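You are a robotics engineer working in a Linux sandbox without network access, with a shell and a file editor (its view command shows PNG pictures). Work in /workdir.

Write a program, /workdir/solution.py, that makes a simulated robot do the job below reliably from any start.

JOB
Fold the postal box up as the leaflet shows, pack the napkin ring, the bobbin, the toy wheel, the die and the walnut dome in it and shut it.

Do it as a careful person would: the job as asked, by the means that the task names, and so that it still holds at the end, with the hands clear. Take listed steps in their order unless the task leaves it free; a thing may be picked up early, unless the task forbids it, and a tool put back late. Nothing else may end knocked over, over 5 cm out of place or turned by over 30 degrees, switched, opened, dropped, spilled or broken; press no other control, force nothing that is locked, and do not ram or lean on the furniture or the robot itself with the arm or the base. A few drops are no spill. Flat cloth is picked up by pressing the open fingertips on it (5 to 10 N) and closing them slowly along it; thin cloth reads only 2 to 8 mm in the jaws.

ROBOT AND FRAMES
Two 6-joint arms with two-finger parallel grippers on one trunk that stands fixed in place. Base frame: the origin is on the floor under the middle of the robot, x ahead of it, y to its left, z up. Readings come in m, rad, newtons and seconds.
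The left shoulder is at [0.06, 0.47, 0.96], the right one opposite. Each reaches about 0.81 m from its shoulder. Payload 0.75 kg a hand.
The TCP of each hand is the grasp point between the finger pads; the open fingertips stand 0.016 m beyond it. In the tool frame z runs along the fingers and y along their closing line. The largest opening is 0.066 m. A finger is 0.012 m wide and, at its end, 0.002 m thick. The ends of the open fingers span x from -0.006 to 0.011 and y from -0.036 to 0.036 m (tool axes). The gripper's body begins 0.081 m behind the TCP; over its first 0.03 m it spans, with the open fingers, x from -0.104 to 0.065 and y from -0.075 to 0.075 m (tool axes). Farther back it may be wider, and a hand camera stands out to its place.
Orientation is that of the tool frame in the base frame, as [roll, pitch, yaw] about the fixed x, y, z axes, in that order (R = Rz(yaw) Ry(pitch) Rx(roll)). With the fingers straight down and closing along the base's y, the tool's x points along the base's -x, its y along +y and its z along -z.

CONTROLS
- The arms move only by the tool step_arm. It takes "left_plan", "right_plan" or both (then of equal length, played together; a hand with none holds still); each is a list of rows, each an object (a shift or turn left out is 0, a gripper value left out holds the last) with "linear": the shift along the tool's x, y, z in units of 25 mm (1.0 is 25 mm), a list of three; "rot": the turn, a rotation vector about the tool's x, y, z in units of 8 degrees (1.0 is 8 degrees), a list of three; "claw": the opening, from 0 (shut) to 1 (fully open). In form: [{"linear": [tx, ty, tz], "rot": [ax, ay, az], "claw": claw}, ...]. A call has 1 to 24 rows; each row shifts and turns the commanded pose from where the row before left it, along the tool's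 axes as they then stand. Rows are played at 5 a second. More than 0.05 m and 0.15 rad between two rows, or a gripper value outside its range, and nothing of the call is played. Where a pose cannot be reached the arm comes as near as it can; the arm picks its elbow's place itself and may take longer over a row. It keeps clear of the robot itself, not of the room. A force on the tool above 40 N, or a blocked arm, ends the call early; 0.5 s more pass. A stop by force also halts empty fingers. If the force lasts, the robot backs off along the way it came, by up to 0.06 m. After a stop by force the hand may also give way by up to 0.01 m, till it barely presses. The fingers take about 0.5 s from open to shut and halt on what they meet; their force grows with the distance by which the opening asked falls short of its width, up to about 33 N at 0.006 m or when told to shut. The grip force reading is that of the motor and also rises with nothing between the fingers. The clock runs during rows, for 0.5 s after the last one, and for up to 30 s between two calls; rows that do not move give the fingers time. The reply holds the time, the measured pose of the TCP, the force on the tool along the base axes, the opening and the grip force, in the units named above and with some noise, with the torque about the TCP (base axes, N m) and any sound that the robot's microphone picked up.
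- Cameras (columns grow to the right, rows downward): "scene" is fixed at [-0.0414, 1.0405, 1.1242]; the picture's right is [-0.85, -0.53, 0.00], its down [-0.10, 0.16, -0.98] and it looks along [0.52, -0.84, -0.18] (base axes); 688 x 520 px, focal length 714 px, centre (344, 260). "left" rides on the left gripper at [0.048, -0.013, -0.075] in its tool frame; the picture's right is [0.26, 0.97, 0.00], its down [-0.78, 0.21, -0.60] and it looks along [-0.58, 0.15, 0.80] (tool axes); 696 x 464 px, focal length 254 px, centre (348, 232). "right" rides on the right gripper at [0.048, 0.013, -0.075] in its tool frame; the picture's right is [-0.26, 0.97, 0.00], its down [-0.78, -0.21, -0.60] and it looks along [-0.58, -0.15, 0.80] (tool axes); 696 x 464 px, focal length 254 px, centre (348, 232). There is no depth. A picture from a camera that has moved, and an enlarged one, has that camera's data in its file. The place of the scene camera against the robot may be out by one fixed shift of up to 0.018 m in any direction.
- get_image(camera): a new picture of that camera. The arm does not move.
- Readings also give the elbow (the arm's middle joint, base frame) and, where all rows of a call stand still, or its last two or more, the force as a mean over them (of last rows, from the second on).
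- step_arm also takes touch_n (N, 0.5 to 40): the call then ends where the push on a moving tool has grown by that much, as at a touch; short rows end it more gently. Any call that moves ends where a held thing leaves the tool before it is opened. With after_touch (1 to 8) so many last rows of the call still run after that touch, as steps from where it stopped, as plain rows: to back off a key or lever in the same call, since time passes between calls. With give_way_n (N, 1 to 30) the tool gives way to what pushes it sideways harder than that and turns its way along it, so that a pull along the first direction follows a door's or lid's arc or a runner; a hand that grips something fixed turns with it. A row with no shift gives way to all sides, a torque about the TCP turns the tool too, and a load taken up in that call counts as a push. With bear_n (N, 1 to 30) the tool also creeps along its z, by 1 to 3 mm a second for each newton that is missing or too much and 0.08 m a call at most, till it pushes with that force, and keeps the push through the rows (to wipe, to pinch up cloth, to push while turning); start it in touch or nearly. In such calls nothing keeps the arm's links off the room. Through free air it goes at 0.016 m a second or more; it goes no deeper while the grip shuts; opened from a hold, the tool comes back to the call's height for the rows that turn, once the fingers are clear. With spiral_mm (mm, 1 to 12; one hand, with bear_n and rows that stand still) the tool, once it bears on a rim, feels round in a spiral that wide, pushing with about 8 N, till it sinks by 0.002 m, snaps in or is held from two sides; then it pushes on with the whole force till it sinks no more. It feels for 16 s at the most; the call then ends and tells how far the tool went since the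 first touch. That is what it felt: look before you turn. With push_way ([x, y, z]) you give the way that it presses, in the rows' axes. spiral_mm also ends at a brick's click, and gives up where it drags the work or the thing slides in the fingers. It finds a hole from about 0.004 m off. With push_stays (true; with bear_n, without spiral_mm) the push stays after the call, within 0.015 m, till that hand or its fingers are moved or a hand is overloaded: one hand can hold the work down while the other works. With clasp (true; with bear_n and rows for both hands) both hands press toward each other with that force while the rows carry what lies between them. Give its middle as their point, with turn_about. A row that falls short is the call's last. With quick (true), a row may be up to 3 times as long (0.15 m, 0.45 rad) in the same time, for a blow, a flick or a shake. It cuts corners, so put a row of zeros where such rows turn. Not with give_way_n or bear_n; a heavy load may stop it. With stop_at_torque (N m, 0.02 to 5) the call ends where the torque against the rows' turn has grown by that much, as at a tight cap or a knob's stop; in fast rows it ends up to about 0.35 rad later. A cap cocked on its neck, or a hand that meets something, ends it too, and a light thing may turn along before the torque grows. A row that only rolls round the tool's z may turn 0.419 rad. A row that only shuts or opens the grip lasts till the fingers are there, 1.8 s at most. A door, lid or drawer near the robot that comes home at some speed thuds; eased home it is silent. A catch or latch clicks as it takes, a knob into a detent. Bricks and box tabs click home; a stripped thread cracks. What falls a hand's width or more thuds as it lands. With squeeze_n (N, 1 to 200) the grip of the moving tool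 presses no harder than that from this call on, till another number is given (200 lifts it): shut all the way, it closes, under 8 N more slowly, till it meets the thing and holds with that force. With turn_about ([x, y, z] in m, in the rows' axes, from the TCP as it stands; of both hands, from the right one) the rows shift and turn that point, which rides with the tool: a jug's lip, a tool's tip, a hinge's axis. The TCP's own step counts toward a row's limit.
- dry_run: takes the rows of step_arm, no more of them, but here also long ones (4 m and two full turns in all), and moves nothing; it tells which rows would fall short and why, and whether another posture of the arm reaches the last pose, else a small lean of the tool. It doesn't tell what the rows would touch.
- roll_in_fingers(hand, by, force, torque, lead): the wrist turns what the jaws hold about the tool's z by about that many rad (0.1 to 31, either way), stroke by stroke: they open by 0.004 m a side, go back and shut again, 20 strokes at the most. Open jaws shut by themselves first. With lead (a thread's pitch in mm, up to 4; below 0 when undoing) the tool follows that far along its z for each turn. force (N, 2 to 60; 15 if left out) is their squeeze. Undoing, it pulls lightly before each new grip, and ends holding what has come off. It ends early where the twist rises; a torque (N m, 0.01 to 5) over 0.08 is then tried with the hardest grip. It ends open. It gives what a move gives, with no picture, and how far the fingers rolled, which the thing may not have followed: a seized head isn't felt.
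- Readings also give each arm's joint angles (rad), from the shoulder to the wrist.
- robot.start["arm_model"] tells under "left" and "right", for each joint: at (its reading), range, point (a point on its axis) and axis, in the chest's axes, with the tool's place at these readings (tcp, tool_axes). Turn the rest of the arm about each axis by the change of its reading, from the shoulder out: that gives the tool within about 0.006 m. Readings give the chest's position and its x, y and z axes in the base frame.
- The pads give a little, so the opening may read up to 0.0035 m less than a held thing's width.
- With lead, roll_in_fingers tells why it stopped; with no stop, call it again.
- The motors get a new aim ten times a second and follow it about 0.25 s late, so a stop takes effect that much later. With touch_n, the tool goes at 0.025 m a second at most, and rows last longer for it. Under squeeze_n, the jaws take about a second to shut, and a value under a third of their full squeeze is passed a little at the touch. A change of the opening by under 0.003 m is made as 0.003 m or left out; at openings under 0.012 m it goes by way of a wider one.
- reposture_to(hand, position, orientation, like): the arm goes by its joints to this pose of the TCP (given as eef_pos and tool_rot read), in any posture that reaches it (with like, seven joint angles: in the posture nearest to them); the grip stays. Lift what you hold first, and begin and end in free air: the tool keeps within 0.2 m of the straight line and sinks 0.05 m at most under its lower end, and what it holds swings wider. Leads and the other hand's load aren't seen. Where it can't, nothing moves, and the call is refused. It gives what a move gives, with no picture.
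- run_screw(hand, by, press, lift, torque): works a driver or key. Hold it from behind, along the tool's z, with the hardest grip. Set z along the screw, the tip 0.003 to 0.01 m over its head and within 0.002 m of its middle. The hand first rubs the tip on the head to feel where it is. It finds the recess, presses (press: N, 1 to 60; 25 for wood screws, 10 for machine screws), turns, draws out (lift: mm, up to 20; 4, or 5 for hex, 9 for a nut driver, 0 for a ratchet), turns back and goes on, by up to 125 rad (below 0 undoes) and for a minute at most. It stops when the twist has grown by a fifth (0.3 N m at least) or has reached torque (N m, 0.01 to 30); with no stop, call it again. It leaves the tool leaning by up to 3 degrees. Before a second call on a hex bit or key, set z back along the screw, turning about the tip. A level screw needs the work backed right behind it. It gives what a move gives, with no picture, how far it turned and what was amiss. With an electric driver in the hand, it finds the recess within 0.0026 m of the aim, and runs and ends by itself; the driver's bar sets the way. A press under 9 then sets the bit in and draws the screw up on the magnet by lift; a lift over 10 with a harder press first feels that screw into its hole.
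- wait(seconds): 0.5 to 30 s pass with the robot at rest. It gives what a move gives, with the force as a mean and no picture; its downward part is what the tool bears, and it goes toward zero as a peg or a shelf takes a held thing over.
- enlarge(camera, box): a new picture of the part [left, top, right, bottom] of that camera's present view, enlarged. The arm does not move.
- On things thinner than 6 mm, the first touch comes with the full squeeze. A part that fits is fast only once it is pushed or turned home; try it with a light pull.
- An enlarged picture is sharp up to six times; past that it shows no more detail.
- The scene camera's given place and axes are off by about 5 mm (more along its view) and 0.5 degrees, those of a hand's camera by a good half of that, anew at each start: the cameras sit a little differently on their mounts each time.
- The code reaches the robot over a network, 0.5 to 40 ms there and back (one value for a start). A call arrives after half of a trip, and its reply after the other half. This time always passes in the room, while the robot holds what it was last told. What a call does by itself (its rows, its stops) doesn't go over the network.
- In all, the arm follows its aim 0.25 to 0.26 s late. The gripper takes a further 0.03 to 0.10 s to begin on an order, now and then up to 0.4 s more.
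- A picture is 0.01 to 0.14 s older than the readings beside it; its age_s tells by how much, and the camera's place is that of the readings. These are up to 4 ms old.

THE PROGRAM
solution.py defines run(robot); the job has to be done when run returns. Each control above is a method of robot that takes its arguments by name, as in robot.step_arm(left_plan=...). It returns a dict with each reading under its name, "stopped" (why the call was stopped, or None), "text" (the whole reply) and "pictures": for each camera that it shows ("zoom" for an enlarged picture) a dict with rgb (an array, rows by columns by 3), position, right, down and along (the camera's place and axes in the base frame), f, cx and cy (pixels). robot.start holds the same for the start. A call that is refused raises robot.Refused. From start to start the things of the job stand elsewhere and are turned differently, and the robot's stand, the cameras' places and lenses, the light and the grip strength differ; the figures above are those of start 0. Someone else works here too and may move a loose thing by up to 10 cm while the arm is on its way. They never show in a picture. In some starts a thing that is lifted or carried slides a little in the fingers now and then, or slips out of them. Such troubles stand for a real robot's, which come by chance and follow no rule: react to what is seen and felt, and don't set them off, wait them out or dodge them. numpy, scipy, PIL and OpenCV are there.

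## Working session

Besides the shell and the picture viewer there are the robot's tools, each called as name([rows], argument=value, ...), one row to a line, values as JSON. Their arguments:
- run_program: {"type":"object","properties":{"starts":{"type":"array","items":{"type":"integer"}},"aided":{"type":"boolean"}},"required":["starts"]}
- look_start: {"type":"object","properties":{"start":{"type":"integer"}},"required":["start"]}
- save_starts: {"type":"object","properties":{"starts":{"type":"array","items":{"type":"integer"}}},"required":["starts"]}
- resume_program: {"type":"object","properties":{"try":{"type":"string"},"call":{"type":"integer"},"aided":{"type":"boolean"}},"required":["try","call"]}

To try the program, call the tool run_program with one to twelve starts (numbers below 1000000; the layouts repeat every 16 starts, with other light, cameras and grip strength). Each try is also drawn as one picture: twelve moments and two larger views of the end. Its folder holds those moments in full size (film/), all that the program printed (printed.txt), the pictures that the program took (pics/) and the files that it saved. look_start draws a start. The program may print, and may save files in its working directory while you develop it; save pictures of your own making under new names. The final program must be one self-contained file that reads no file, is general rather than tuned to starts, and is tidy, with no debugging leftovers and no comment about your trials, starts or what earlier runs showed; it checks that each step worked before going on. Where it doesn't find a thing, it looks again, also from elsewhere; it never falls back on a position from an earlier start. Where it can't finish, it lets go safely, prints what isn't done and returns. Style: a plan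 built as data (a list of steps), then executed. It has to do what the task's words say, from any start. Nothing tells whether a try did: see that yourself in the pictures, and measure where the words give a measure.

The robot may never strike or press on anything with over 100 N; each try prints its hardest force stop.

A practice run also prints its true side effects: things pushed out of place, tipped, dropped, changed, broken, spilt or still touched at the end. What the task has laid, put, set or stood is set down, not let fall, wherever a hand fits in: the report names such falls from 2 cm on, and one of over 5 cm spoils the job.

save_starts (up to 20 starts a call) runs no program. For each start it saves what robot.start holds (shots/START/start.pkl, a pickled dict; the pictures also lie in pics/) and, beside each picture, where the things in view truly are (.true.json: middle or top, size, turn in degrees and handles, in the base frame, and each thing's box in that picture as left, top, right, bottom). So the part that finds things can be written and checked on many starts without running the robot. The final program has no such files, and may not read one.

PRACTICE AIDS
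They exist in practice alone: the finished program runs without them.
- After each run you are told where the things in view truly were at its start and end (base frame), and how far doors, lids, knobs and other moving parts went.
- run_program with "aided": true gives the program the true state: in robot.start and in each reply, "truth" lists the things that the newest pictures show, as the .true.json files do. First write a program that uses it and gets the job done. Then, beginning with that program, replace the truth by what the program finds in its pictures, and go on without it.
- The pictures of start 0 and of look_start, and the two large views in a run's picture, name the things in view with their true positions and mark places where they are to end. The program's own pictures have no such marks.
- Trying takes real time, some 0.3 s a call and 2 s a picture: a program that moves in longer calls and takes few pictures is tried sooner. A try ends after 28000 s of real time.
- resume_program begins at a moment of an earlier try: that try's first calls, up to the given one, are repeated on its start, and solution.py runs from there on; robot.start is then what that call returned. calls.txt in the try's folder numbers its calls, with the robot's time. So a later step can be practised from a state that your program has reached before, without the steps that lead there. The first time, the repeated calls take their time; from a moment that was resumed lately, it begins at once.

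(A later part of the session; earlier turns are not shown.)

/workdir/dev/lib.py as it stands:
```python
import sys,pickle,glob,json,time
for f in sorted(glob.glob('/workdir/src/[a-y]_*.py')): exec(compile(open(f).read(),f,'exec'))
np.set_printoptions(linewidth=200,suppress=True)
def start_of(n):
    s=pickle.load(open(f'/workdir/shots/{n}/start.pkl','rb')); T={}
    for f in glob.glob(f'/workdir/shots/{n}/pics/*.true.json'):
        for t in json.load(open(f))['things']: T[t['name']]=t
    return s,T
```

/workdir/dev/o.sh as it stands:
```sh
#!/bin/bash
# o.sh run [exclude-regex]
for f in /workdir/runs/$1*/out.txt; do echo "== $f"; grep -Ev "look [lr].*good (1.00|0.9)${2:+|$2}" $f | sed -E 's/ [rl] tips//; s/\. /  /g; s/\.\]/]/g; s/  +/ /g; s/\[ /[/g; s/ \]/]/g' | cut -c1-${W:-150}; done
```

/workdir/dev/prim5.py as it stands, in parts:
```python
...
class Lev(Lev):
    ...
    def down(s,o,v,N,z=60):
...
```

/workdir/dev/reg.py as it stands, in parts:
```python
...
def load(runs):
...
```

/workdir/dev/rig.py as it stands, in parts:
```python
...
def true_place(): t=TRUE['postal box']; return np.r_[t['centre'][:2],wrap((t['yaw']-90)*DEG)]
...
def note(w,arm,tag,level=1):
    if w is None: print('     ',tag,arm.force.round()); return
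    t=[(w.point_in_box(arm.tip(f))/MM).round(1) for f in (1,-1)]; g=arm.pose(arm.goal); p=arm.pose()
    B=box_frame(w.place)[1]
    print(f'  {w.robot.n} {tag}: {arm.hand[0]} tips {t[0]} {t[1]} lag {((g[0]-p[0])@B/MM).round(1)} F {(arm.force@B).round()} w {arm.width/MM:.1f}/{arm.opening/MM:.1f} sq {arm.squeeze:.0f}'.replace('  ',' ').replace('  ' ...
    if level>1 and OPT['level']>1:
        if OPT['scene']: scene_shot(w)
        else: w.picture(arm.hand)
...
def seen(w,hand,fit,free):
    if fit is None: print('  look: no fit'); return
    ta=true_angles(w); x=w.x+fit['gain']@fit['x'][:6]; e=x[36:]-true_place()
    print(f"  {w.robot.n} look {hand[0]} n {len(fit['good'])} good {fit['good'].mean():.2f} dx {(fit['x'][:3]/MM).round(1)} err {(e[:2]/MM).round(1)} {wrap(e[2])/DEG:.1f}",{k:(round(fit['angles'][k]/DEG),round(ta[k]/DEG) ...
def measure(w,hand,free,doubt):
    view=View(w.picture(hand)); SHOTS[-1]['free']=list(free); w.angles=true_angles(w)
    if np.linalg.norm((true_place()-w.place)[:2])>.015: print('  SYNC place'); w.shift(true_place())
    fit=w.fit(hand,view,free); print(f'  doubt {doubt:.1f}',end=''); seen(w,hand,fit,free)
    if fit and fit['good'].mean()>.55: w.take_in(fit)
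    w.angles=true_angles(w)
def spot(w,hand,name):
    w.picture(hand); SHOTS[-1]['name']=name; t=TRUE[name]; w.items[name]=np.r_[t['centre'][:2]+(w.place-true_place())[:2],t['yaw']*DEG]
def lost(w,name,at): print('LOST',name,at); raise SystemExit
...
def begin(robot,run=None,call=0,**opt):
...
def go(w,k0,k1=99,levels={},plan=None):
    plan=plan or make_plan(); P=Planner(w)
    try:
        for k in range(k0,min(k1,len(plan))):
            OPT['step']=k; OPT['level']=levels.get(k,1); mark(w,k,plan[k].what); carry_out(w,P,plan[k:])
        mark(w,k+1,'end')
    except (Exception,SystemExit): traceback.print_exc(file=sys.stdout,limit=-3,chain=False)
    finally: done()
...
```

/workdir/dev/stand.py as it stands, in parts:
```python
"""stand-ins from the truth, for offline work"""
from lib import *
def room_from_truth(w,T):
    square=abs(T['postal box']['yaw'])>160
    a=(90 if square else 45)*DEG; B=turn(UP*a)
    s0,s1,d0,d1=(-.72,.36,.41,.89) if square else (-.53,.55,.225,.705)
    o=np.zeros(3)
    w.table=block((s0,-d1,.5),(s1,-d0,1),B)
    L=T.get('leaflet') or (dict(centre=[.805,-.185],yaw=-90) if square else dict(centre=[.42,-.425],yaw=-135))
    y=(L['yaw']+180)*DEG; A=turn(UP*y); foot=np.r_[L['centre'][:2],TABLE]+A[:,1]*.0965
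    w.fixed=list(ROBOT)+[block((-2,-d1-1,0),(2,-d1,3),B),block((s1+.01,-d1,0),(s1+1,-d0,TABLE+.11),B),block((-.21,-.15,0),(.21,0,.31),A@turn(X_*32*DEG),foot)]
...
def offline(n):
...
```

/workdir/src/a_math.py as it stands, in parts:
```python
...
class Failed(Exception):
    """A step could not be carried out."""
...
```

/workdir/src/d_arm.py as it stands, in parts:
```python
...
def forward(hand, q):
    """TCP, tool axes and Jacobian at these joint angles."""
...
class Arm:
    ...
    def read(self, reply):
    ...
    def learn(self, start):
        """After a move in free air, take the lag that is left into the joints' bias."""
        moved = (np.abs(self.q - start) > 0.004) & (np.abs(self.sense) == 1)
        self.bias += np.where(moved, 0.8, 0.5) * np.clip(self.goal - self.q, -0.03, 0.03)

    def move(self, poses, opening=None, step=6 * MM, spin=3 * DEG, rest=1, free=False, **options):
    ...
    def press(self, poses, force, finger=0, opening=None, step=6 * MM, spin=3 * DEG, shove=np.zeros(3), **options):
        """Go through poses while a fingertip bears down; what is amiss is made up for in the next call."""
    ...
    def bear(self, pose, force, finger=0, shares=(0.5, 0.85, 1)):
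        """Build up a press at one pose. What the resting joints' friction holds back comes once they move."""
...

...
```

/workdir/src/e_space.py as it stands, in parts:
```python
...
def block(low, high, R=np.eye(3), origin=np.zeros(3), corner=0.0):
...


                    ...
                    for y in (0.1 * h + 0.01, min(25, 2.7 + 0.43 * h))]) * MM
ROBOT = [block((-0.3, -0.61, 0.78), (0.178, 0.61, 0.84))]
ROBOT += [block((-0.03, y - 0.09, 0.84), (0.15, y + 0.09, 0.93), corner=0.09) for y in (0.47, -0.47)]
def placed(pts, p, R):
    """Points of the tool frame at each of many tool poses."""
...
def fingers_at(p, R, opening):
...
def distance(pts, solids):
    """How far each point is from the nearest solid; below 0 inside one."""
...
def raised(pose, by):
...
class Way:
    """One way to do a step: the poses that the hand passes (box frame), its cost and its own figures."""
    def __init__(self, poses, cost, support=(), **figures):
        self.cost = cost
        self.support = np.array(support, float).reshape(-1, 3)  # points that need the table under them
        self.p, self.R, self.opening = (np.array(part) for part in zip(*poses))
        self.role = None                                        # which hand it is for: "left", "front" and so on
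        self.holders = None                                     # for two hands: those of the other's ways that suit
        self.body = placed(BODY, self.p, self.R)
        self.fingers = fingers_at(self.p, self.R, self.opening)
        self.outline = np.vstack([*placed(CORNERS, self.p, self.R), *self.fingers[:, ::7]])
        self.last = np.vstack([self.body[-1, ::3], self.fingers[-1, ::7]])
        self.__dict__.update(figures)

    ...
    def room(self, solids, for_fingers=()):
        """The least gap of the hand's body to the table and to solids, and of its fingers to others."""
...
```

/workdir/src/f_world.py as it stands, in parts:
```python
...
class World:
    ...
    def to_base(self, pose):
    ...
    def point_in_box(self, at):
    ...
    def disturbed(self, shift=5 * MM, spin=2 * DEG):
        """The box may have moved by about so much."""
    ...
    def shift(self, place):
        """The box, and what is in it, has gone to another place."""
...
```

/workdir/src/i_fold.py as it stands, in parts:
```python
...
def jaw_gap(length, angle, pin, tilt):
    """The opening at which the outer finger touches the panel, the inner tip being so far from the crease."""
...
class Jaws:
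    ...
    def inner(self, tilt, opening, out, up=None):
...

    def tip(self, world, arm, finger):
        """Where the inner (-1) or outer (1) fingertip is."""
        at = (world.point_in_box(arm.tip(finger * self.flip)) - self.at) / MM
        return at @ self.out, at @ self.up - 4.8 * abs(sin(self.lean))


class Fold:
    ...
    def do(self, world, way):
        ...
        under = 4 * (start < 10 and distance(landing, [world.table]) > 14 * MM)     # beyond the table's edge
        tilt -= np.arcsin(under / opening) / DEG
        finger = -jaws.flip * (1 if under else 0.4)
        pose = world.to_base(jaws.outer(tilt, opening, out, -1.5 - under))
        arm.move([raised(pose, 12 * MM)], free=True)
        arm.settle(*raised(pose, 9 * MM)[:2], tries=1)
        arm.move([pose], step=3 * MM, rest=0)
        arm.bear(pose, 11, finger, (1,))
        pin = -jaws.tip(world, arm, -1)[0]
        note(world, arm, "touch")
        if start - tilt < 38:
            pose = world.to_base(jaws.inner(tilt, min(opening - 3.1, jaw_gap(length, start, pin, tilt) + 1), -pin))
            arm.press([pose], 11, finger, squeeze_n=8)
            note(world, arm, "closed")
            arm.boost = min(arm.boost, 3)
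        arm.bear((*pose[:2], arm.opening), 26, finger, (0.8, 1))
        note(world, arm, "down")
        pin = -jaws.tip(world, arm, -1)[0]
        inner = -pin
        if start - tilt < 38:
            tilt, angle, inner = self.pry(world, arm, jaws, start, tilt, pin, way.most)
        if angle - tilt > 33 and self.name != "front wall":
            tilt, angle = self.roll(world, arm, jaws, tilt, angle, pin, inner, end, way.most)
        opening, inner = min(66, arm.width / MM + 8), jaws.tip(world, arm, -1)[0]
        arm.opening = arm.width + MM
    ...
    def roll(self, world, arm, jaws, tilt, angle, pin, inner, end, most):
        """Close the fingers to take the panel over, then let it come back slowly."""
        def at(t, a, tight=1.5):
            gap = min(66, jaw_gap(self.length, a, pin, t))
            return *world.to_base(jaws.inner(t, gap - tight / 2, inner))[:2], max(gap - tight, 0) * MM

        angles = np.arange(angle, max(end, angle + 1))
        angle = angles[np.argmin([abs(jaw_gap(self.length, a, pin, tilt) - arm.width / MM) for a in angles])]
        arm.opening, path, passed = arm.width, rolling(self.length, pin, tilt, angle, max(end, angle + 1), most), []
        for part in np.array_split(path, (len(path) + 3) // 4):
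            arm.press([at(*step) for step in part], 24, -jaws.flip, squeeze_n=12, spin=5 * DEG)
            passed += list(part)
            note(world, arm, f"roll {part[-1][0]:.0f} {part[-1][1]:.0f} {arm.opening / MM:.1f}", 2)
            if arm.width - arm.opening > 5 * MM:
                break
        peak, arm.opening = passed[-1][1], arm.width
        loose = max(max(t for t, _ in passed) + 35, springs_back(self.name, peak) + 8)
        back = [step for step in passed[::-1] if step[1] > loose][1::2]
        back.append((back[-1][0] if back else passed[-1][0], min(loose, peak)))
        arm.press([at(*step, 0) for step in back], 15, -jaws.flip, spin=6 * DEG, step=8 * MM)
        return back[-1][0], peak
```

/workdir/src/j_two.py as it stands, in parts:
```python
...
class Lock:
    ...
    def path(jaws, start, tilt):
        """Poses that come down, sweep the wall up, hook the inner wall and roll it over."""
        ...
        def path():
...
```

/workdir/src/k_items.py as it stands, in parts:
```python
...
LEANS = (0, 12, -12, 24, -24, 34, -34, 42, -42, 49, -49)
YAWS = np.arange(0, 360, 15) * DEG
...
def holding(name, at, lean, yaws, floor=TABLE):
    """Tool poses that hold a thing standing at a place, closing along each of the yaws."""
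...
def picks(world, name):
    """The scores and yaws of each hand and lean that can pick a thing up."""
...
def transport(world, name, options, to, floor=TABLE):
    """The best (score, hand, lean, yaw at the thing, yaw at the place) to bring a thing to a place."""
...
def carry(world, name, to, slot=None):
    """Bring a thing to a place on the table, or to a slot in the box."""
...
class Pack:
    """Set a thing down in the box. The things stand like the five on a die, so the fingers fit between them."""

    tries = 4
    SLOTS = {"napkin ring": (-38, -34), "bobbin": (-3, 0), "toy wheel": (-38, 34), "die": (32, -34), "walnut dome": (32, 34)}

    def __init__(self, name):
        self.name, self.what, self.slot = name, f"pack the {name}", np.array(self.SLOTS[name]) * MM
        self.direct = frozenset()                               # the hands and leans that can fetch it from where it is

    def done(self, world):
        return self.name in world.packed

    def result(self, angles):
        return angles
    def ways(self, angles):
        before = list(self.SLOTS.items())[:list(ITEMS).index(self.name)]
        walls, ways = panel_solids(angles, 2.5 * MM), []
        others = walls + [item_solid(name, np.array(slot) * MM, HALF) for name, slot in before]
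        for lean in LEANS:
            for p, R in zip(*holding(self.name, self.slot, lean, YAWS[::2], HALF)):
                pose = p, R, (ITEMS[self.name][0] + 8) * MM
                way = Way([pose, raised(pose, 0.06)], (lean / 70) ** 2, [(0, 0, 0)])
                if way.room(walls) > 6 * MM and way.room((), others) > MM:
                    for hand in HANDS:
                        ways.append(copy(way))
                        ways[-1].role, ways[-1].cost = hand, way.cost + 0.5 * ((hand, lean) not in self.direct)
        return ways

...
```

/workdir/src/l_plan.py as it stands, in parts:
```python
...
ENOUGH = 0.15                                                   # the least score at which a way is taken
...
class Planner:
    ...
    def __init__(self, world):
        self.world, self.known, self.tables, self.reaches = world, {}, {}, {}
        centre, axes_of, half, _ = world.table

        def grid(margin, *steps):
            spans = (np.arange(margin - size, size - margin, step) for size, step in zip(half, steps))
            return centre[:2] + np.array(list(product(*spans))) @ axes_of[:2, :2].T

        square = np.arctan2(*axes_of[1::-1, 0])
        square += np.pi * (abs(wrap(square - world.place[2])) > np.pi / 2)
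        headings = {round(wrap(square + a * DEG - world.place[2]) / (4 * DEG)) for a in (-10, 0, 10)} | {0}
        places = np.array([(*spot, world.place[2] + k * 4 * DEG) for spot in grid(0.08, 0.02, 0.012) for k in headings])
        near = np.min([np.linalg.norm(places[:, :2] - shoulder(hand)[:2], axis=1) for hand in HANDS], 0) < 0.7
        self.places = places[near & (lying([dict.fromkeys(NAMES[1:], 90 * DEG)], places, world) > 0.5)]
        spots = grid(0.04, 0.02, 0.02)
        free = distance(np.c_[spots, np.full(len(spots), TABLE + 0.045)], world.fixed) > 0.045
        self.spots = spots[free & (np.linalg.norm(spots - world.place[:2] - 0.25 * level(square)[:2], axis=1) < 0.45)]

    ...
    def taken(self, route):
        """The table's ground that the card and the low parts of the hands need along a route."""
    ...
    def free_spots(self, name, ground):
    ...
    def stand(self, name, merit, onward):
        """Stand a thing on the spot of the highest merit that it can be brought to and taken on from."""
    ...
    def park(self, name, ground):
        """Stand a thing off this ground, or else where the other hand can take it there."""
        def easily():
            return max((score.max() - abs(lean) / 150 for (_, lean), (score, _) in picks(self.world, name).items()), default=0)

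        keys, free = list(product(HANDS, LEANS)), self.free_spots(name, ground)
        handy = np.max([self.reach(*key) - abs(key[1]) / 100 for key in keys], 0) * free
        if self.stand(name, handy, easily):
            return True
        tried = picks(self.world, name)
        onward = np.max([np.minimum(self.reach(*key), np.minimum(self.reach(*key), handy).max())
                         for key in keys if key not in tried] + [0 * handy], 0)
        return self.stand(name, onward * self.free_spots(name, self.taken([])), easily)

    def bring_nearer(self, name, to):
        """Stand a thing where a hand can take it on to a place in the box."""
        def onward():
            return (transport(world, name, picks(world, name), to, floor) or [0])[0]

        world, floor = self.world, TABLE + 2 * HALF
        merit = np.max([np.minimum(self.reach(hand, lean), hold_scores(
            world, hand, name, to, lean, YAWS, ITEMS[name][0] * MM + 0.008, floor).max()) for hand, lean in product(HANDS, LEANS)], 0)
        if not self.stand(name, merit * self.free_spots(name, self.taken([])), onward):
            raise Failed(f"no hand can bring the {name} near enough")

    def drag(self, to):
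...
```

run_program(starts=[3], aided=true)

```text
start 3: the program ran to its end; ended at 0 s after 10 calls; force stops 0; side effects: none; picture: runs/070_start3/film.png
truly, at the start (base frame, m): postal box middle [0.255, -0.203, 0.741], turned 140.0 degrees; napkin ring middle [0.468, 0.046, 0.754], turned -119.0 degrees; postal box inside top [0.254, -0.204, 0.743], turned 140.0 degrees; bobbin middle [0.523, 0.001, 0.756], turned -124.0 degrees; toy wheel middle [0.474, -0.061, 0.75], turned -117.0 degrees; die middle [0.605, -0.07, 0.755], turned -96.0 degrees; walnut dome middle [0.562, -0.12, 0.754], turned -128.0 degrees; leaflet middle [0.421, -0.423, 0.873], turned -136.0 degrees; postal box left side middle [0.334, -0.269, 0.741], turned to 0.0 degrees (shut 90.0, open 0.0); postal box left back ear middle [0.265, -0.352, 0.741], turned to 0.0 degrees (shut 90.0, open 0.0); postal box left front ear middle [0.405, -0.184, 0.741], turned to -0.0 degrees (shut 90.0, open 0.0); postal box right front ear middle [0.247, -0.052, 0.741], turned to -0.0 degrees (shut 90.0, open 0.0); postal box inner wall middle [0.356, -0.082, 0.741], turned to 0.0 degrees (shut 90.0, open 0.0); postal box wall top middle [0.34, -0.101, 0.741], turned to 0.0 degrees (shut 90.0, open 0.0); postal box back wall middle [0.185, -0.286, 0.741], turned to -0.0 degrees (shut 90.0, open 0.0); postal box left lid wing middle [0.189, -0.427, 0.741], turned to 0.0 degrees (shut 90.0, open 0.0)
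truly, at the end (base frame, m): postal box middle [0.255, -0.203, 0.741], turned 140.0 degrees; napkin ring middle [0.468, 0.046, 0.754], turned -119.0 degrees; postal box inside top [0.254, -0.204, 0.743], turned 140.0 degrees; bobbin middle [0.523, 0.001, 0.756], turned -124.0 degrees; toy wheel middle [0.474, -0.061, 0.75], turned -117.0 degrees; die middle [0.605, -0.07, 0.755], turned -96.0 degrees; walnut dome middle [0.562, -0.12, 0.754], turned -128.0 degrees; leaflet middle [0.421, -0.423, 0.873], turned -136.0 degrees; postal box left side middle [0.334, -0.269, 0.741], turned to 0.0 degrees (shut 90.0, open 0.0); postal box left back ear middle [0.265, -0.352, 0.741], turned to 0.0 degrees (shut 90.0, open 0.0); postal box left front ear middle [0.405, -0.184, 0.741], turned to -0.0 degrees (shut 90.0, open 0.0); postal box right front ear middle [0.247, -0.052, 0.741], turned to -0.0 degrees (shut 90.0, open 0.0); postal box inner wall middle [0.356, -0.082, 0.741], turned to 0.0 degrees (shut 90.0, open 0.0); postal box wall top middle [0.34, -0.101, 0.741], turned to 0.0 degrees (shut 90.0, open 0.0); postal box back wall middle [0.185, -0.286, 0.741], turned to -0.0 degrees (shut 90.0, open 0.0); postal box left lid wing middle [0.189, -0.427, 0.741], turned to 0.0 degrees (shut 90.0, open 0.0)
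truly, parts that move: postal box left side turns from 90 (shut) to 0 (open) degrees: 0 at the start, 0 to 0 on the way, 0 at the end; postal box left back ear turns from 90 (shut) to 0 (open) degrees: 0 at the start, 0 to 0 on the way, 0 at the end; postal box left front ear turns from 90 (shut) to 0 (open) degrees: -0 at the start, -0 to -0 on the way, -0 at the end; postal box right front ear turns from 90 (shut) to 0 (open) degrees: -0 at the start, -0 to -0 on the way, -0 at the end; postal box inner wall turns from 90 (shut) to 0 (open) degrees: 0 at the start, 0 to 0 on the way, 0 at the end; postal box wall top turns from 90 (shut) to 0 (open) degrees: 0 at the start, 0 to 0 on the way, 0 at the end; postal box back wall turns from 90 (shut) to 0 (open) degrees: -0 at the start, -0 to -0 on the way, -0 at the end; postal box left lid wing turns from 90 (shut) to 0 (open) degrees: 0 at the start, 0 to 0 on the way, 0 at the end
```

```bash
cd /workdir; cat runs/070*/out.txt; tail -9 /tmp/dA.txt | cut -c1-250
```

```text
right hand would fall short: row 22, 23 (row 22: the arm would meet the robot's body; short by 0.008 m and 0.0 rad; no clear posture reaches the last pose from here; it does with the tool turned by [0.0, 0.262, 0.0] rad about the base axes)
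-0.15 0 0.765 x 0.196 body -0.003 fingers 0.0
right hand would fall short: row 16, 17, 18, 19, 20, 21, 22, 23 (row 16: the arm would meet the robot's body; short by 0.004 m and 0.0 rad; no clear posture reaches the last pose from here)
-0.15 45 0.765 x 0.232 body -0.003 fingers 0.0
-0.15 90 0.765 x 0.232 body -0.003 fingers -0.004
-0.15 135 0.765 x 0.232 body -0.003 fingers -0.002
-0.15 180 0.765 x 0.196 body -0.002 fingers -0.003
-0.3 0 0.765 x 0.196 body -0.003 fingers 0.0
-0.3 45 0.765 x 0.232 body -0.003 fingers 0.0
-0.3 90 0.765 x 0.232 body -0.003 fingers -0.004
-0.3 135 0.765 x 0.232 body -0.003 fingers -0.002
-0.3 180 0.765 x 0.196 body -0.002 fingers -0.003
1 56s pnL0:1.3 ptL34:1.0 D10 0 D5 8 D4 9 pbR34:1.0 pwR24:1.2 pdR42:0.1 D19 14 D4 21 FAILED pack the napkin ring: no hand can bring the napkin ring near enough low [(0.46, 21), (0.5, 8), (0.59, 13)]
2 59s pnR24:1.1 ptL24:1.2 pdR24:1.2 D13 0 D7 10 D16 14 PnR12:1.2 23 PbL24:1.2 24 PtL12:0.6 25 PdR24:1.2 26 PwR24:1.1 27 low [(0.59, 13), (0.59, 21), (0.6, 8)]
3 61s ptR24:1.2 D10 D2 0 pnL24:1.2 pbR34:1.1 D12 8 D13 11 D16 14 PnL34:0.6 23 PbR34:0.5 24 PtR12:0.6 25 PdR42:0.1 26 PwR12:1.2 27 low [(0.44, 7), (0.59, 21), (0.76, 10)]
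4 65s pnL24:1.2 ptR24:1.1 D11 0 pbR42:0.6 D5 7 pwR34:0.5 9 D10 10 D22 14 D7 22 PnL34:0.4 23 PbR24:1.1 24 PtR12:0.8 25 PdR24:1.0 26 PwR34:0.5 27 low [(0.47, 7), (0.69, 8), (0.8, 21)]
5 90s pnL12:1.3 ptR12:1.2 pwR12:1.2 D16 0 D6 10 D13 14 pnL24:1.2 PnR24:0.7 23 PbR34:0.1 24 PtR12:1.0 25 PdR34:0.7 26 PwR12:1.2 27 low [(0.58, 8), (0.68, 10), (0.77, 13)]
6 33s pnR12:1.1 pbL34:1.0 ptR34:0.7 pwR24:1.2 pwR12:1.3 pwR12:1.3 pwR12:1.3 pwR12:1.3 pwR12:1.3 pwR12:1.3 pwR12:1.3 pwR12:1.3 pwR12:1.3 pwR12:1.3 pwR12:1.3 pwR12:1.3 FAILED fold the right side to 24 degrees: the box could not be brought into place lo
7 60s pbL0:1.3 pnR24:1.1 ptL34:0.8 D13 0 D9 9 D17 14 PnR24:0.9 23 PbL12:1.2 24 PtL24:0.5 25 PdL42:0.0 26 PwR12:1.0 27 low [(0.59, 21), (0.63, 8), (0.71, 14)]
8 57s ptR12:0.9 pnL24:1.2 pwR34:1.1 D13 0 D6 10 D16 14 PnL34:0.5 23 PbL24:1.2 24 PtR12:0.6 25 FAILED pack the die: no hand can bring the die near enough low [(0.57, 21), (0.59, 13), (0.63, 8)]
```

```bash
cd /workdir; python - <<'E'
import sys; sys.path.insert(0,'/workdir/dev')
from stand import *
L=pickle.load(open('runs/069_start3/log.pkl','rb'))
for l in L:
    if l['n'] in (289,290,291,347,348,366,367):
        q=np.array(l['r'][l['h']+'_joint angles'])[JOINTS]; p,R,_=forward(l['h'],q); pg,Rg,_=forward(l['h'],l['goal'])
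        print(l['n'],l['h'],q.round(2),(l['goal']-q).round(2),p.round(3),pg.round(3),[distance(fingers_at(a,b,o),ROBOT).min().round(3) for a,b in ((p,R),(pg,Rg)) for o in (.002,.03,.066)],distance(placed(BODY,pg,Rg),ROBOT).min().round(3))
E
```

```text
289 left [ 0.96  0.94  1.   -0.03  1.14 -0.69] [ 0.02 -0.01  0.01  0.02 -0.01 -0.  ] [0.39  0.006 0.781] [ 0.379 -0.004  0.784] [np.float32(0.18), np.float32(0.166), np.float32(0.149), np.float32(0.169), np.float32(0.155), np.float32(0.137)] 0.118
290 left [ 0.97  0.88  1.11 -0.03  1.07 -1.04] [ 0.03 -0.    0.    0.01  0.01 -0.05] [0.38  0.01  0.783] [0.363 0.001 0.783] [np.float32(0.165), np.float32(0.152), np.float32(0.136), np.float32(0.149), np.float32(0.137), np.float32(0.121)] 0.092
291 left [ 0.92  0.98  0.92 -0.02  1.18  0.06] [ 0.01 -0.01  0.01  0.01 -0.01  0.02] [0.414 0.012 0.782] [0.408 0.005 0.785] [np.float32(0.201), np.float32(0.19), np.float32(0.177), np.float32(0.195), np.float32(0.184), np.float32(0.171)] 0.155
347 right [ 1.18  0.35  2.   -0.05  0.85  0.8 ] [ 0.    0.01  0.01 -0.   -0.03  0.01] [ 0.207 -0.138  0.812] [ 0.206 -0.136  0.805] [np.float32(0.003), np.float32(0.0), np.float32(-0.007), np.float32(0.002), np.float32(-0.003), np.float32(-0.007)] 0.033
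348 right [ 1.18  0.35  2.   -0.05  0.85  0.8 ] [ 0.    0.07  0.02 -0.01 -0.1   0.02] [ 0.207 -0.138  0.812] [ 0.206 -0.136  0.783] [np.float32(0.003), np.float32(0.0), np.float32(-0.007), np.float32(0.001), np.float32(-0.005), np.float32(-0.011)] 0.011
366 right [ 1.18  0.31  1.99 -0.04  0.89  0.8 ] [ 0.    0.06  0.   -0.01 -0.07  0.01] [ 0.202 -0.137  0.827] [ 0.203 -0.133  0.804] [np.float32(0.004), np.float32(0.001), np.float32(-0.006), np.float32(-0.0), np.float32(-0.005), np.float32(-0.01)] 0.032
367 right [ 1.18  0.31  1.99 -0.04  0.89  0.8 ] [ 0.    0.11  0.01 -0.01 -0.13  0.02] [ 0.202 -0.137  0.827] [ 0.204 -0.133  0.782] [np.float32(0.004), np.float32(0.001), np.float32(-0.006), np.float32(-0.002), np.float32(-0.007), np.float32(-0.014)] 0.01
```

```bash
cd /workdir; pkill -f dev/dry.py; tail -n +9 /tmp/dA.txt | cut -c1-250; python - <<'E'
p='src/e_space.py'; s=open(p).read()
s=s.replace('''ROBOT = [block(''','''FINGER_CORNERS = [72 * s + 6 * h + k for s in (0, 1) for h in (0, 2, 4, 6, 8, 11) for k in (1, 5)]
ROBOT = [block(''',1)
s=s.replace("*self.fingers[:, ::7]])","*self.fingers[:, FINGER_CORNERS]])").replace("self.fingers[-1, ::7]","self.fingers[-1, FINGER_CORNERS]")
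open(p,'w').write(s)
p='src/d_arm.py'; s=open(p).read()
s=s.replace('''        moved = (np.abs(self.q - start) > 0.004) & (np.abs(self.sense) == 1)
        self.bias += np.where(moved, 0.8, 0.5) * np.clip(self.goal - self.q, -0.03, 0.03)
''','''        if np.linalg.norm(self.pose(self.goal)[0] - self.pose()[0]) > 0.022:
            self.command, self.goal = forward(self.hand, self.q)[:2], self.q.copy()
            raise Failed(f"the {self.hand} arm fell short")
        moved = (np.abs(self.q - start) > 0.004) & (np.abs(self.sense) == 1)
        self.bias += np.where(moved, 0.8, 0.5) * np.clip(self.goal - self.q, -0.03, 0.03)
        self.bias = np.clip(self.bias, -0.045, 0.045)
''')
open(p,'w').write(s)
p='src/i_fold.py'; s=open(p).read()
s=s.replace('''        pin = -jaws.tip(world, arm, -1)[0]
        note(world, arm, "touch")
        if start - tilt < 38:
            pose = world.to_base(jaws.inner(tilt, min(opening - 3.1, jaw_gap(length, start, pin, tilt) + 1), -pin))
            arm.press([pose], 11, finger, squeeze_n=8)
            note(world, arm, "closed")
            arm.boost = min(arm.boost, 3)
        arm.bear((*pose[:2], arm.opening), 26, finger, (0.8, 1))
''','''        jaws, opening = jaws.landed(world, arm), arm.width / MM
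        pin = -jaws.tip(world, arm, -1)[0]
        note(world, arm, "touch")
        pose, arm.opening = world.to_base(jaws.inner(tilt, opening, -pin)), arm.width
        if start - tilt < 38:
            pose = world.to_base(jaws.inner(tilt, min(opening - 3.1, jaw_gap(length, start, pin, tilt) + 1), -pin))
            arm.press([pose], 11, finger, squeeze_n=8)
            arm.boost = min(arm.boost, 3)
        arm.bear(pose, 26 if start - tilt < 38 else 20, finger, (0.8, 1))
''')
s=s.replace('''    def tip(self, world, arm, finger):''','''    def landed(self, world, arm):
        """The same jaws at the place along the crease where the hand has come down."""
        jaws = copy(self)
        jaws.at = self.at + self.axis * ((world.point_in_box(arm.tip()) - self.at) @ self.axis)
        return jaws

    def tip(self, world, arm, finger):''')
s=s.replace("for step in part], 24, -jaws.flip","for step in part], 21, -jaws.flip")
open(p,'w').write(s)

p='src/k_items.py'; s=open(p).read()
old=s[s.index("        for lean in LEANS:\n            for p, R in zip(*holding(self.name, self.slot"):]
new='''
        def clear(at, floor):
            poses = [(lean, (p, R, (ITEMS[self.name][0] + 8) * MM)) for lean in LEANS
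                     for p, R in zip(*holding(self.name, at, lean, YAWS[::2], floor))]
            found = [Way([raised(pose, 0.06), pose], (lean / 70) ** 2, [(*at, 0)], lean=lean) for lean, pose in poses]
            return [way for way in found if way.room(walls) > 6 * MM and way.room((), others) > MM]

        counter = clear(self.COUNTER, -HALF)
        for way, hand in product(clear(self.slot, HALF), HANDS):
            again = [other for other in counter if other.lean == way.lean and np.allclose(other.R, way.R)]
            if (hand, way.lean) in self.direct:
                ways.append(copy(way))
            elif again and abs(way.lean) < 30:
                ways.append(Way([way.pose(0), way.pose(1), again[0].pose(1)], way.cost + 0.4, again[0].support,
                                holders=np.arange(len(counter)), all_holders=counter))
            else:
                continue
            ways[-1].role = hand
        return ways

    def do(self, world, way, planner):
        to = world.to_base((np.r_[self.slot, 0], np.eye(3)))[0]
        if (transport(world, self.name, picks(world, self.name), to, TABLE + 2 * HALF) or [0])[0] < ENOUGH / 2:
            planner.bring_nearer(self.name, to)
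        carry(world, self.name, to, self.slot)
'''
s=s.replace(old,new)
s=s.replace('''"walnut dome": (32, 34)}
''','''"walnut dome": (32, 34)}
    COUNTER = 0.165, 0                                          # where a far thing is stood to be taken anew
''')
open(p,'w').write(s)
p='src/l_plan.py'; s=open(p).read()
s=s.replace('''        if not self.stand(name, merit * self.free_spots(name, self.taken([])), onward):
            raise Failed(f"no hand can bring the {name} near enough")
''','''        self.stand(name, merit * self.free_spots(name, self.taken([])), onward)
''')
s=s.replace('''        tried = picks(self.world, name)
''','''        if name in self.passed_on:
            return False
        self.passed_on.add(name)
        tried = picks(self.world, name)
''')
s=s.replace("        centre, axes_of, half, _ = world.table\n\n        def grid","        self.passed_on = set()\n        centre, axes_of, half, _ = world.table\n\n        def grid")
open(p,'w').write(s)
E
cat > solution.py <<'E'
import sys; sys.path.insert(0,'/workdir/dev')
from rig import *
def run(robot):
    w,k=begin(robot,'069_start3',334); go(w,k,14,levels={13:2})
E
python - <<'E'
p='/workdir/dev/rig.py'; s=open(p).read()
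s=s.replace('''    if np.linalg.norm((true_place()-w.place)[:2])>.015: print('  SYNC place'); w.shift(true_place())
    fit=w.fit(hand,view,free); print(f'  doubt {doubt:.1f}',end=''); seen(w,hand,fit,free)
''','''    fit=w.fit(hand,view,free)
    if not fit or fit['good'].mean()<.7:
        print('  SYNC place'); w.shift(true_place()); w.disturbed(); fit=w.fit(hand,view,free)
    print(f'  doubt {doubt:.1f}',end=''); seen(w,hand,fit,free)
''')
open(p,'w').write(s)
E
(OMP_NUM_THREADS=1 nice python dev/dry.py 1 8 6 9 10 11 12 13 15 0 14 > /tmp/dA.txt 2>&1 &)
```

```text
9 51s pnL24:1.2 ptR24:1.2 pbL24:1.2 D13 0 D10 9 D17 14 PnL34:0.5 23 PbL24:1.2 24 PtR24:1.0 25 PdR34:0.5 26 PwR12:1.0 27 low [(0.55, 14), (0.66, 8), (0.68, 10)]
10 42s ptR12:1.2 pnL34:1.0 pwR24:1.2 D17 0 D4 8 pwR24:1.2 D5 9 D16 14 PnL34:0.1 23 PbL24:1.0 24 PtR12:1.1 25 PdL34:0.2 26 PwR24:1.1 27 low [(0.3, 21), (0.35, 18), (0.59, 13)]
```

resume_program(try="069_start3", call=334, aided=true)

```text
start 3: the program ran to its end; ended at 1019 s after 224 calls; force stops 2, the hardest at 43 N; side effects: none; picture: runs/071_start3/film.png
truly, at the start (base frame, m): postal box middle [0.255, -0.203, 0.741], turned 140.0 degrees; napkin ring middle [0.468, 0.046, 0.754], turned -119.0 degrees; postal box inside top [0.254, -0.204, 0.743], turned 140.0 degrees; bobbin middle [0.523, 0.001, 0.756], turned -124.0 degrees; toy wheel middle [0.474, -0.061, 0.75], turned -117.0 degrees; die middle [0.605, -0.07, 0.755], turned -96.0 degrees; walnut dome middle [0.562, -0.12, 0.754], turned -128.0 degrees; leaflet middle [0.421, -0.423, 0.873], turned -136.0 degrees; postal box left side middle [0.334, -0.269, 0.741], turned to 0.0 degrees (shut 90.0, open 0.0); postal box left back ear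 middle [0.265, -0.352, 0.741], turned to 0.0 degrees (shut 90.0, open 0.0); postal box left front ear middle [0.405, -0.184, 0.741], turned to -0.0 degrees (shut 90.0, open 0.0); postal box right front ear middle [0.247, -0.052, 0.741], turned to -0.0 degrees (shut 90.0, open 0.0); postal box inner wall middle [0.356, -0.082, 0.741], turned to 0.0 degrees (shut 90.0, open 0.0); postal box wall top middle [0.34, -0.101, 0.741], turned to 0.0 degrees (shut 90.0, open 0.0); postal box back wall middle [0.185, -0.286, 0.741], turned to -0.0 degrees (shut 90.0, open 0.0); postal box left lid wing middle [0.189, -0.427, 0.741], turned to 0.0 degrees (shut 90.0, open 0.0)
truly, at the end (base frame, m): postal box middle [0.327, -0.142, 0.742], turned 135.0 degrees; napkin ring middle [0.598, 0.047, 0.754], turned -134.0 degrees; postal box inside top [0.326, -0.143, 0.743], turned 135.0 degrees; bobbin middle [0.684, -0.182, 0.756], turned 161.0 degrees; toy wheel middle [0.578, -0.185, 0.75], turned -132.0 degrees; die middle [0.605, -0.07, 0.755], turned -96.0 degrees; walnut dome middle [0.627, -0.126, 0.754], turned -129.0 degrees; postal box inner wall middle [0.438, -0.032, 0.75], turned to 13.6 degrees (shut 90.0, open 0.0); postal box right front ear middle [0.35, -0.039, 0.765], turned to 77.5 degrees (shut 90.0, open 0.0); postal box wall top middle [0.421, -0.049, 0.742], turned to 7.8 degrees (shut 90.0, open 0.0); postal box front wall middle [0.404, -0.066, 0.742], turned to -0.1 degrees (shut 90.0, open 0.0); postal box left front ear middle [0.431, -0.12, 0.766], turned to 76.9 degrees (shut 90.0, open 0.0); postal box right side middle [0.268, -0.083, 0.763], turned to 86.3 degrees (shut 90.0, open 0.0); postal box left side middle [0.386, -0.202, 0.763],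 turned to 83.6 degrees (shut 90.0, open 0.0); postal box right back ear middle [0.223, -0.162, 0.764], turned to 80.0 degrees (shut 90.0, open 0.0); postal box left back ear middle [0.307, -0.246, 0.765], turned to 81.7 degrees (shut 90.0, open 0.0)
truly, parts that move: postal box left side turns from 90 (shut) to 0 (open) degrees: 0 at the start, 0 to 147.9 on the way, 83.6 at the end; postal box left back ear turns from 90 (shut) to 0 (open) degrees: 0 at the start, -26.6 to 158 on the way, 81.7 at the end; postal box left front ear turns from 90 (shut) to 0 (open) degrees: -0 at the start, -26.3 to 156.9 on the way, 76.9 at the end; postal box right front ear turns from 90 (shut) to 0 (open) degrees: -0 at the start, -28.1 to 151.9 on the way, 77.5 at the end; postal box inner wall turns from 90 (shut) to 0 (open) degrees: 0 at the start, -0.1 to 84.5 on the way, 13.6 at the end; postal box wall top turns from 90 (shut) to 0 (open) degrees: 0 at the start, -0.3 to 44.1 on the way, 7.8 at the end; postal box back wall turns from 90 (shut) to 0 (open) degrees: -0 at the start, -0.8 to 1.5 on the way, 0.1 at the end; postal box left lid wing turns from 90 (shut) to 0 (open) degrees: 0 at the start, 0 to 0.4 on the way, 0.4 at the end
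```

```bash
cd /workdir; W=140 dev/o.sh 071 'doubt.*good 0.[89]|took|left (toy|nap|bob|wal|die)|drag:|touch' | head -120; cat /tmp/dA.txt | cut -c1-250
```

```text
== /workdir/runs/071_start3/out.txt
MARK 334 0s 0s [8] turn the right back ear in
 route from [0.155 0.355] 38 -> [0.23 0.325] 46 left cost 0.10 score 0.77 {'grip': [1, 10]} 
 T 351 {left front ear: 81, front wall: 0, box: (0.387, -0.062, 43.0, 0)}
 route from [0.226 0.326] 43 -> here left cost 0.10 score 0.77 {'grip': [1, 10]} 
 363 pin: [161.7 -54.2 2.6] [161.7 -57.2 2.6] lag [-1.6 0.6 1.5] F [12 1 19] w 3.0/4.0 sq 0
 364 look l n 100 good 0.89 dx [2.1 -2.6 0.4] err [3 -7.9] -0.4 {'right side': (84, 84), 'right back ear': (-12, -12)}
 367 grip: [-120 90.2 24.5] [-119.6 92 24.3] lag [1.3 0.1 -1.2] F [-0 1 4] w 1.8/0.0 sq 33
 369 over: [-85.8 49.3 28.1] [-87.6 49.3 28.1] lag [37.8 24 -2.2] F [-6 -10 3] w 1.8/0.0 sq 33
Trying to turn the right back ear in: out of the right arm's reach.
 T 380 {right back ear: 35, right side: 82, box: (0.383, -0.063, 43.0, 0)}
 route from [0.223 0.324] 42 -> here left cost 0.10 score 0.85 {'grip': [1, 10]} 
Trying to turn the right back ear in: the left arm fell short.
 route from [0.223 0.323] 42 -> here left cost 0.10 score 0.82 {'grip': [1, 10]} 
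 390 look r n 193 good 0.76 dx [-0.9 -0.3 -0.1] err [3.5 -7.7] -0.7 
 396 pin: [42.5 0.1 2.1] [39 0.1 2.1] lag [-0.7 -0.1 1.9] F [10 1 18] w 3.5/4.0 sq 0
 397 look l n 118 good 0.74 dx [0.9 -0.4 0.2] err [3.2 -7.6] -0.6 {'right side': (82, 82), 'right back ear': (35, 35)}
 400 grip: [-112.3 64.5 24.7] [-113.3 65.9 24.5] lag [0.2 -0.8 2.1] F [1 4 2] w 1.8/0.0 sq 33
 402 over: [-53.7 74.8 24.2] [-54.7 72.2 24.5] lag [5.3 0.1 1.6] F [-6 -9 -6] w 2.8/0.0 sq 33
 T 408 {right back ear: 81, right side: 83, box: (0.38, -0.067, 43.0, 0)}
MARK 408 771s 93s [9] turn the left back ear in
 route from [0.215 0.321] 42 -> here right cost 0.00 score 1.30 {'grip': [1, 0]} 
 412 look l n 113 good 0.42 dx [0 0.4 0.1] err [-1.2 -8] -0.6 
 418 pin: [163.1 54.5 0.5] [158.3 54.5 0.5] lag [-0.7 0.5 1] F [-0 -1 18] w 4.8/4.0 sq 0
 422 grip: [-119.4 -90.1 22.7] [-119.1 -91.9 22.5] lag [0.6 0.3 0.4] F [-3 0 3] w 1.8/0.0 sq 33
 424 over: [-48.8 -72.9 25.7] [-49.5 -71 25.9] lag [0.2 -1.6 0.1] F [-7 1 2] w 2.1/0.0 sq 33
 T 430 {left back ear: 83}
MARK 430 810s 117s [10] fold the inner wall to 16 degrees
 route from [0.218 0.321] 43 -> [0.29 0.337] 46 left cost 0.54 score 0.76 {'most': 34} (1, -20)
 route from [0.218 0.321] 43 -> [0.11 0.337] 46 right cost 0.06 score 1.07 {'most': 44} (-1, 10)
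 T 442 {left back ear: 82, right back ear: 80, box: (0.324, -0.145, 45.0, 0)}
 route from [0.122 0.337] 45 -> here right cost 0.06 score 1.09 {'most': 44} (-1, 10)
 453 down: [114.5 -0.5 0.7] [176.7 -0.3 -1.8] lag [-0.1 0 1.4] F [8 1 20] w 62.3/62.4 sq 0
 455 pry 1 61.4: [112.3 -1 0.6] [173.7 -0.8 1.4] lag [2.1 0.4 2] F [17 2 25] w 61.4/51.8 sq 16
 456 pry 9 60.7: [112.2 -0.7 0.7] [172.6 -0.5 9] lag [1.9 0.1 2.3] F [14 1 25] w 61.0/51.8 sq 14
 457 pry 18 59.6: [111.8 -0.8 0.7] [168.9 -0.6 18.3] lag [2.5 0.4 2.4] F [13 1 29] w 59.8/51.8 sq 11
 458 pry 27 57.8: [111.9 -0.3 1.2] [164 -0.1 26.8] lag [2.3 -0.1 2.1] F [11 -0 24] w 58.0/51.8 sq 8
 459 pry 36 55.5: [111.4 -0.4 1.4] [157 -0.8 33.7] lag [2.8 0.3 1.9] F [12 0 20] w 55.9/48.7 sq 2
 460 pry 44 53.2: [112.2 0.8 1.6] [150.8 -0.5 38.1] lag [2 -0.5 2.1] F [11 -2 18] w 53.1/45.6 sq 6
 T 464 {inner wall: 2, wall top: 17, box: (0.319, -0.15, 46.0, 0)}
MARK 464 873s 157s [11] fold the inner wall to 52 degrees
 route from [0.118 0.338] 45 -> here right cost 0.06 score 1.13 {'most': 44} (-1, 10)
 473 down: [114.2 -0 0.6] [174 0.3 -1.6] lag [-1.2 -0.3 1.4] F [11 1 23] w 59.8/60.6 sq 0
 475 pry 1 57.8: [112.8 -0.3 0.6] [170.8 0.1 1.5] lag [1.2 0 1.9] F [18 2 26] w 58.0/48.6 sq 9
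 476 pry 9 56.6: [112.3 0 0.5] [168.5 0.3 8.7] lag [1.6 -0.3 2.2] F [13 1 25] w 56.8/48.6 sq 10
 477 pry 18 54.4: [112.2 -0.3 1.1] [164.4 -0 17.3] lag [1.7 0 1.9] F [13 1 26] w 54.7/45.5 sq 9
 478 pry 27 51.7: [114.3 0.3 1.4] [158.1 0.3 23.2] lag [1 -0.5 2.4] F [14 2 20] w 49.0/45.5 sq 9
 479 pry 36 45.4: [113.5 0.5 1.4] [151.1 0.3 27.9] lag [0.2 -0.4 1.9] F [15 2 24] w 46.0/39.4 sq 11
 STOP 480 stopped in row 4 (right hand): the held thing left the tool; the commanded pose is now the measured one
 STOP 481 stopped in row 1 (right hand): the held thing left the tool; the commanded pose is now the measured one
 482 roll 41 97 35.1: [111.9 1.1 1.4] [138 0.7 24.3] lag [2.8 -0.9 2.5] F [8 -2 16] w 34.7/35.1 sq 0
 483 roll 44 116 23.3: [111.7 1.3 1.4] [127.7 1.1 16.6] lag [2.9 -1.3 3] F [4 -3 19] w 22.1/23.3 sq 0
 484 roll 44 135 12.2: [112.6 1.2 1.3] [121.3 1.1 9.7] lag [1.8 -1.3 2.7] F [-1 -2 18] w 12.0/12.2 sq 0
 T 489 {inner wall: 42, wall top: 22, box: (0.312, -0.155, 45.0, 0)}
MARK 489 918s 186s [12] fold the front wall to 13 degrees
 route from [0.109 0.336] 44 -> here right cost 0.06 score 1.24 {'most': 27} (-1, 10)
 498 down: [78.7 -1.4 1.4] [136.2 -1.4 -0.5] lag [-3 0.2 0.6] F [16 1 24] w 57.5/56.6 sq 4
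 503 pry 3 44.2: [82.1 -1.8 -0.6] [118.4 -1.7 0.3] lag [5.2 0.7 3.8] F [20 1 31] w 36.3/38.2 sq 0
 T 507 {inner wall: 14, wall top: 9, box: (0.298, -0.17, 45.0, 0)}
 SYNC place
 route from [0.089 0.337] 44 -> here right cost 0.25 score 0.97 {'most': 27} (1, 20)
 518 down: [136.5 1 1.2] [77.2 0.6 2.8] lag [-3.2 -0.1 -0.2] F [15 0 25] w 59.3/58.2 sq 4
 523 pry 3 45.8: [120.7 -2.4 2.9] [84.5 -1.9 1.4] lag [2.3 2.8 2.4] F [23 -0 29] w 36.3/39.8 sq 0
 T 528 {left front ear: 77, right side: 90, wall top: 8, box: (0.292, -0.175, 43.0, 0)}
 SYNC place
 route from [0.079 0.336] 43 -> [0.27 0.337] 54 left cost 0.25 score 0.98 {'most': 27} (1, -20)
 route from [0.079 0.336] 43 -> [0.15 0.337] 46 right cost 0.06 score 1.24 {'most': 27} (1, -10)
 T 541 {right side: 86, wall top: 9, box: (0.338, -0.13, 45.0, 0)}
 doubt 0.7 541 look r n 127 good 0.79 dx [5.6 1 -0.4] err [2 -7.5] -0.7 
 route from [0.143 0.338] 44 -> here right cost 0.06 score 1.24 {'most': 27} (1, -10)
 T 543 {inner wall: 15}
 550 down: [137.2 -0.2 0.3] [79.2 -0.2 2.2] lag [-3.4 0.6 -0.2] F [22 2 30] w 58.0/56.2 sq 5
 STOP 555 stopped in row 4 (right hand): the force on the tool passed its limit at 40 N (the readings are from after the stop); th
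Trying to fold the front wall to 13 degrees: the right arm was stopped in row 4 (right hand): the force on the tool passed its limit at 40 N
Traceback (most recent call last):
 File "/workdir/dev/rig.py", line 101, in go
 OPT['step']=k; OPT['level']=levels.get(k,1); mark(w,k,plan[k].what); carry_out(w,P,plan[k:])
 ~~~~~~~~~^^^^^^^^^^^^^^
 File "/workdir/src/m_run.py", line 40, in carry_out
 world.find_box()
 ~~~~~~~~~~~~~~^^
 File "/workdir/dev/rig.py", line 72, in find_box
 if OPT['fails']>OPT.get('maxfails',2): raise SystemExit
 ^^^^^^^^^^^^^^^^
SystemExit
1 49s pnL0:1.3 ptL34:0.8 D10 0 D5 8 D4 9 pbR34:1.0 pwR24:1.2 pdR42:0.1 D19 14 D4 21 PnL34:0.6 23 PbR12:1.2 24 PtL24:0.6 25 PdR34:0.4 26 PwR24:1.1 27 low [(0.2, 21), (0.21, 8), (0.59, 13)]
8 54s ptR12:0.9 pnL24:1.2 pwR34:1.1 D13 0 D6 10 D16 D3 14 D6 D7 22 pnL24:1.2 PnR12:1.2 23 PbL34:0.9 24 PtR12:0.6 25 PdR42:0.2 26 PwR34:0.7 27 low [(0.33, 16), (0.59, 13), (0.59, 21)]
6 52s pnR12:1.2 pbR34:1.1 ptR24:0.6 pwR24:1.2 pwL42:0.7 D12 0 D7 9 D16 13 D2 14 D10 22 PnR12:1.2 23 PbR24:1.1 24 PtR24:0.5 25 PdR34:0.5 26 PwL24:0.7 27 low [(0.55, 16), (0.63, 8), (0.91, 10)]
9 47s pnL24:1.2 ptR24:1.2 pbL24:1.2 D13 0 D10 9 D17 14 PnL34:0.5 23 PbL24:1.2 24 PtR24:1.0 25 PdR34:0.5 26 PwR12:1.0 27 low [(0.55, 14), (0.66, 8), (0.68, 10)]
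10 56s ptR12:1.2 pnL34:1.0 pwR24:1.2 D17 0 D4 8 pwR24:1.2 D5 9 D16 14 D3 22 PnL34:0.6 23 PbL24:1.2 24 PtR12:1.1 25 PdL34:0.2 26 PwR24:1.1 27 low [(0.3, 21), (0.35, 18), (0.59, 13)]
11 50s pnL12:1.2 ptR12:1.2 D14 8 pwR24:1.0 D11 10 D16 14 PnL34:0.5 23 PbL24:1.2 24 PtR12:1.1 25 PdR42:0.4 26 PwR24:1.0 27 low [(0.58, 22), (0.59, 13), (0.65, 3)]
12 49s pnR12:1.2 ptL42:0.7 pdR34:0.8 D13 0 D7 9 D16 14 D7 22 PnR12:1.2 23 PbL24:1.2 24 PtL12:0.6 25 PdR34:0.9 26 PwR34:0.5 27 low [(0.46, 21), (0.59, 13), (0.63, 8)]
13 47s pnR24:1.2 ptL34:0.5 pdR34:0.4 D13 0 pwR34:1.1 3 D9 10 pbR34:0.7 D21 13 PnR24:0.9 23 PbR0:1.3 24 PtL24:0.2 25 PdR34:0.4 26 PwR34:0.7 27 low [(0.63, 8), (0.68, 10), (0.69, 7)]
15 50s pnL24:1.2 ptR24:0.9 D8 0 pdL34:0.6 D4 7 D8 9 D15 14 D2 16 PnL34:0.7 23 PbL24:1.2 24 PtR12:0.5 25 PdL34:0.6 26 PwR24:1.1 27 low [(0.4, 27), (0.49, 10), (0.59, 21)]
0 85s D11 0 pnL24:1.2 pbL42:0.4 ptL34:1.1 ptR24:0.9 D48 6 D1 7 D42 9 D22 13 D14 22 pnL24:1.2 PnR12:1.2 23 pbL42:0.4 PbR34:0.6 24 FAILED pack the toy wheel: no hand can bring toy wheel low [(0.59, 16), (0.74, 7), (0.79, 22)]
```

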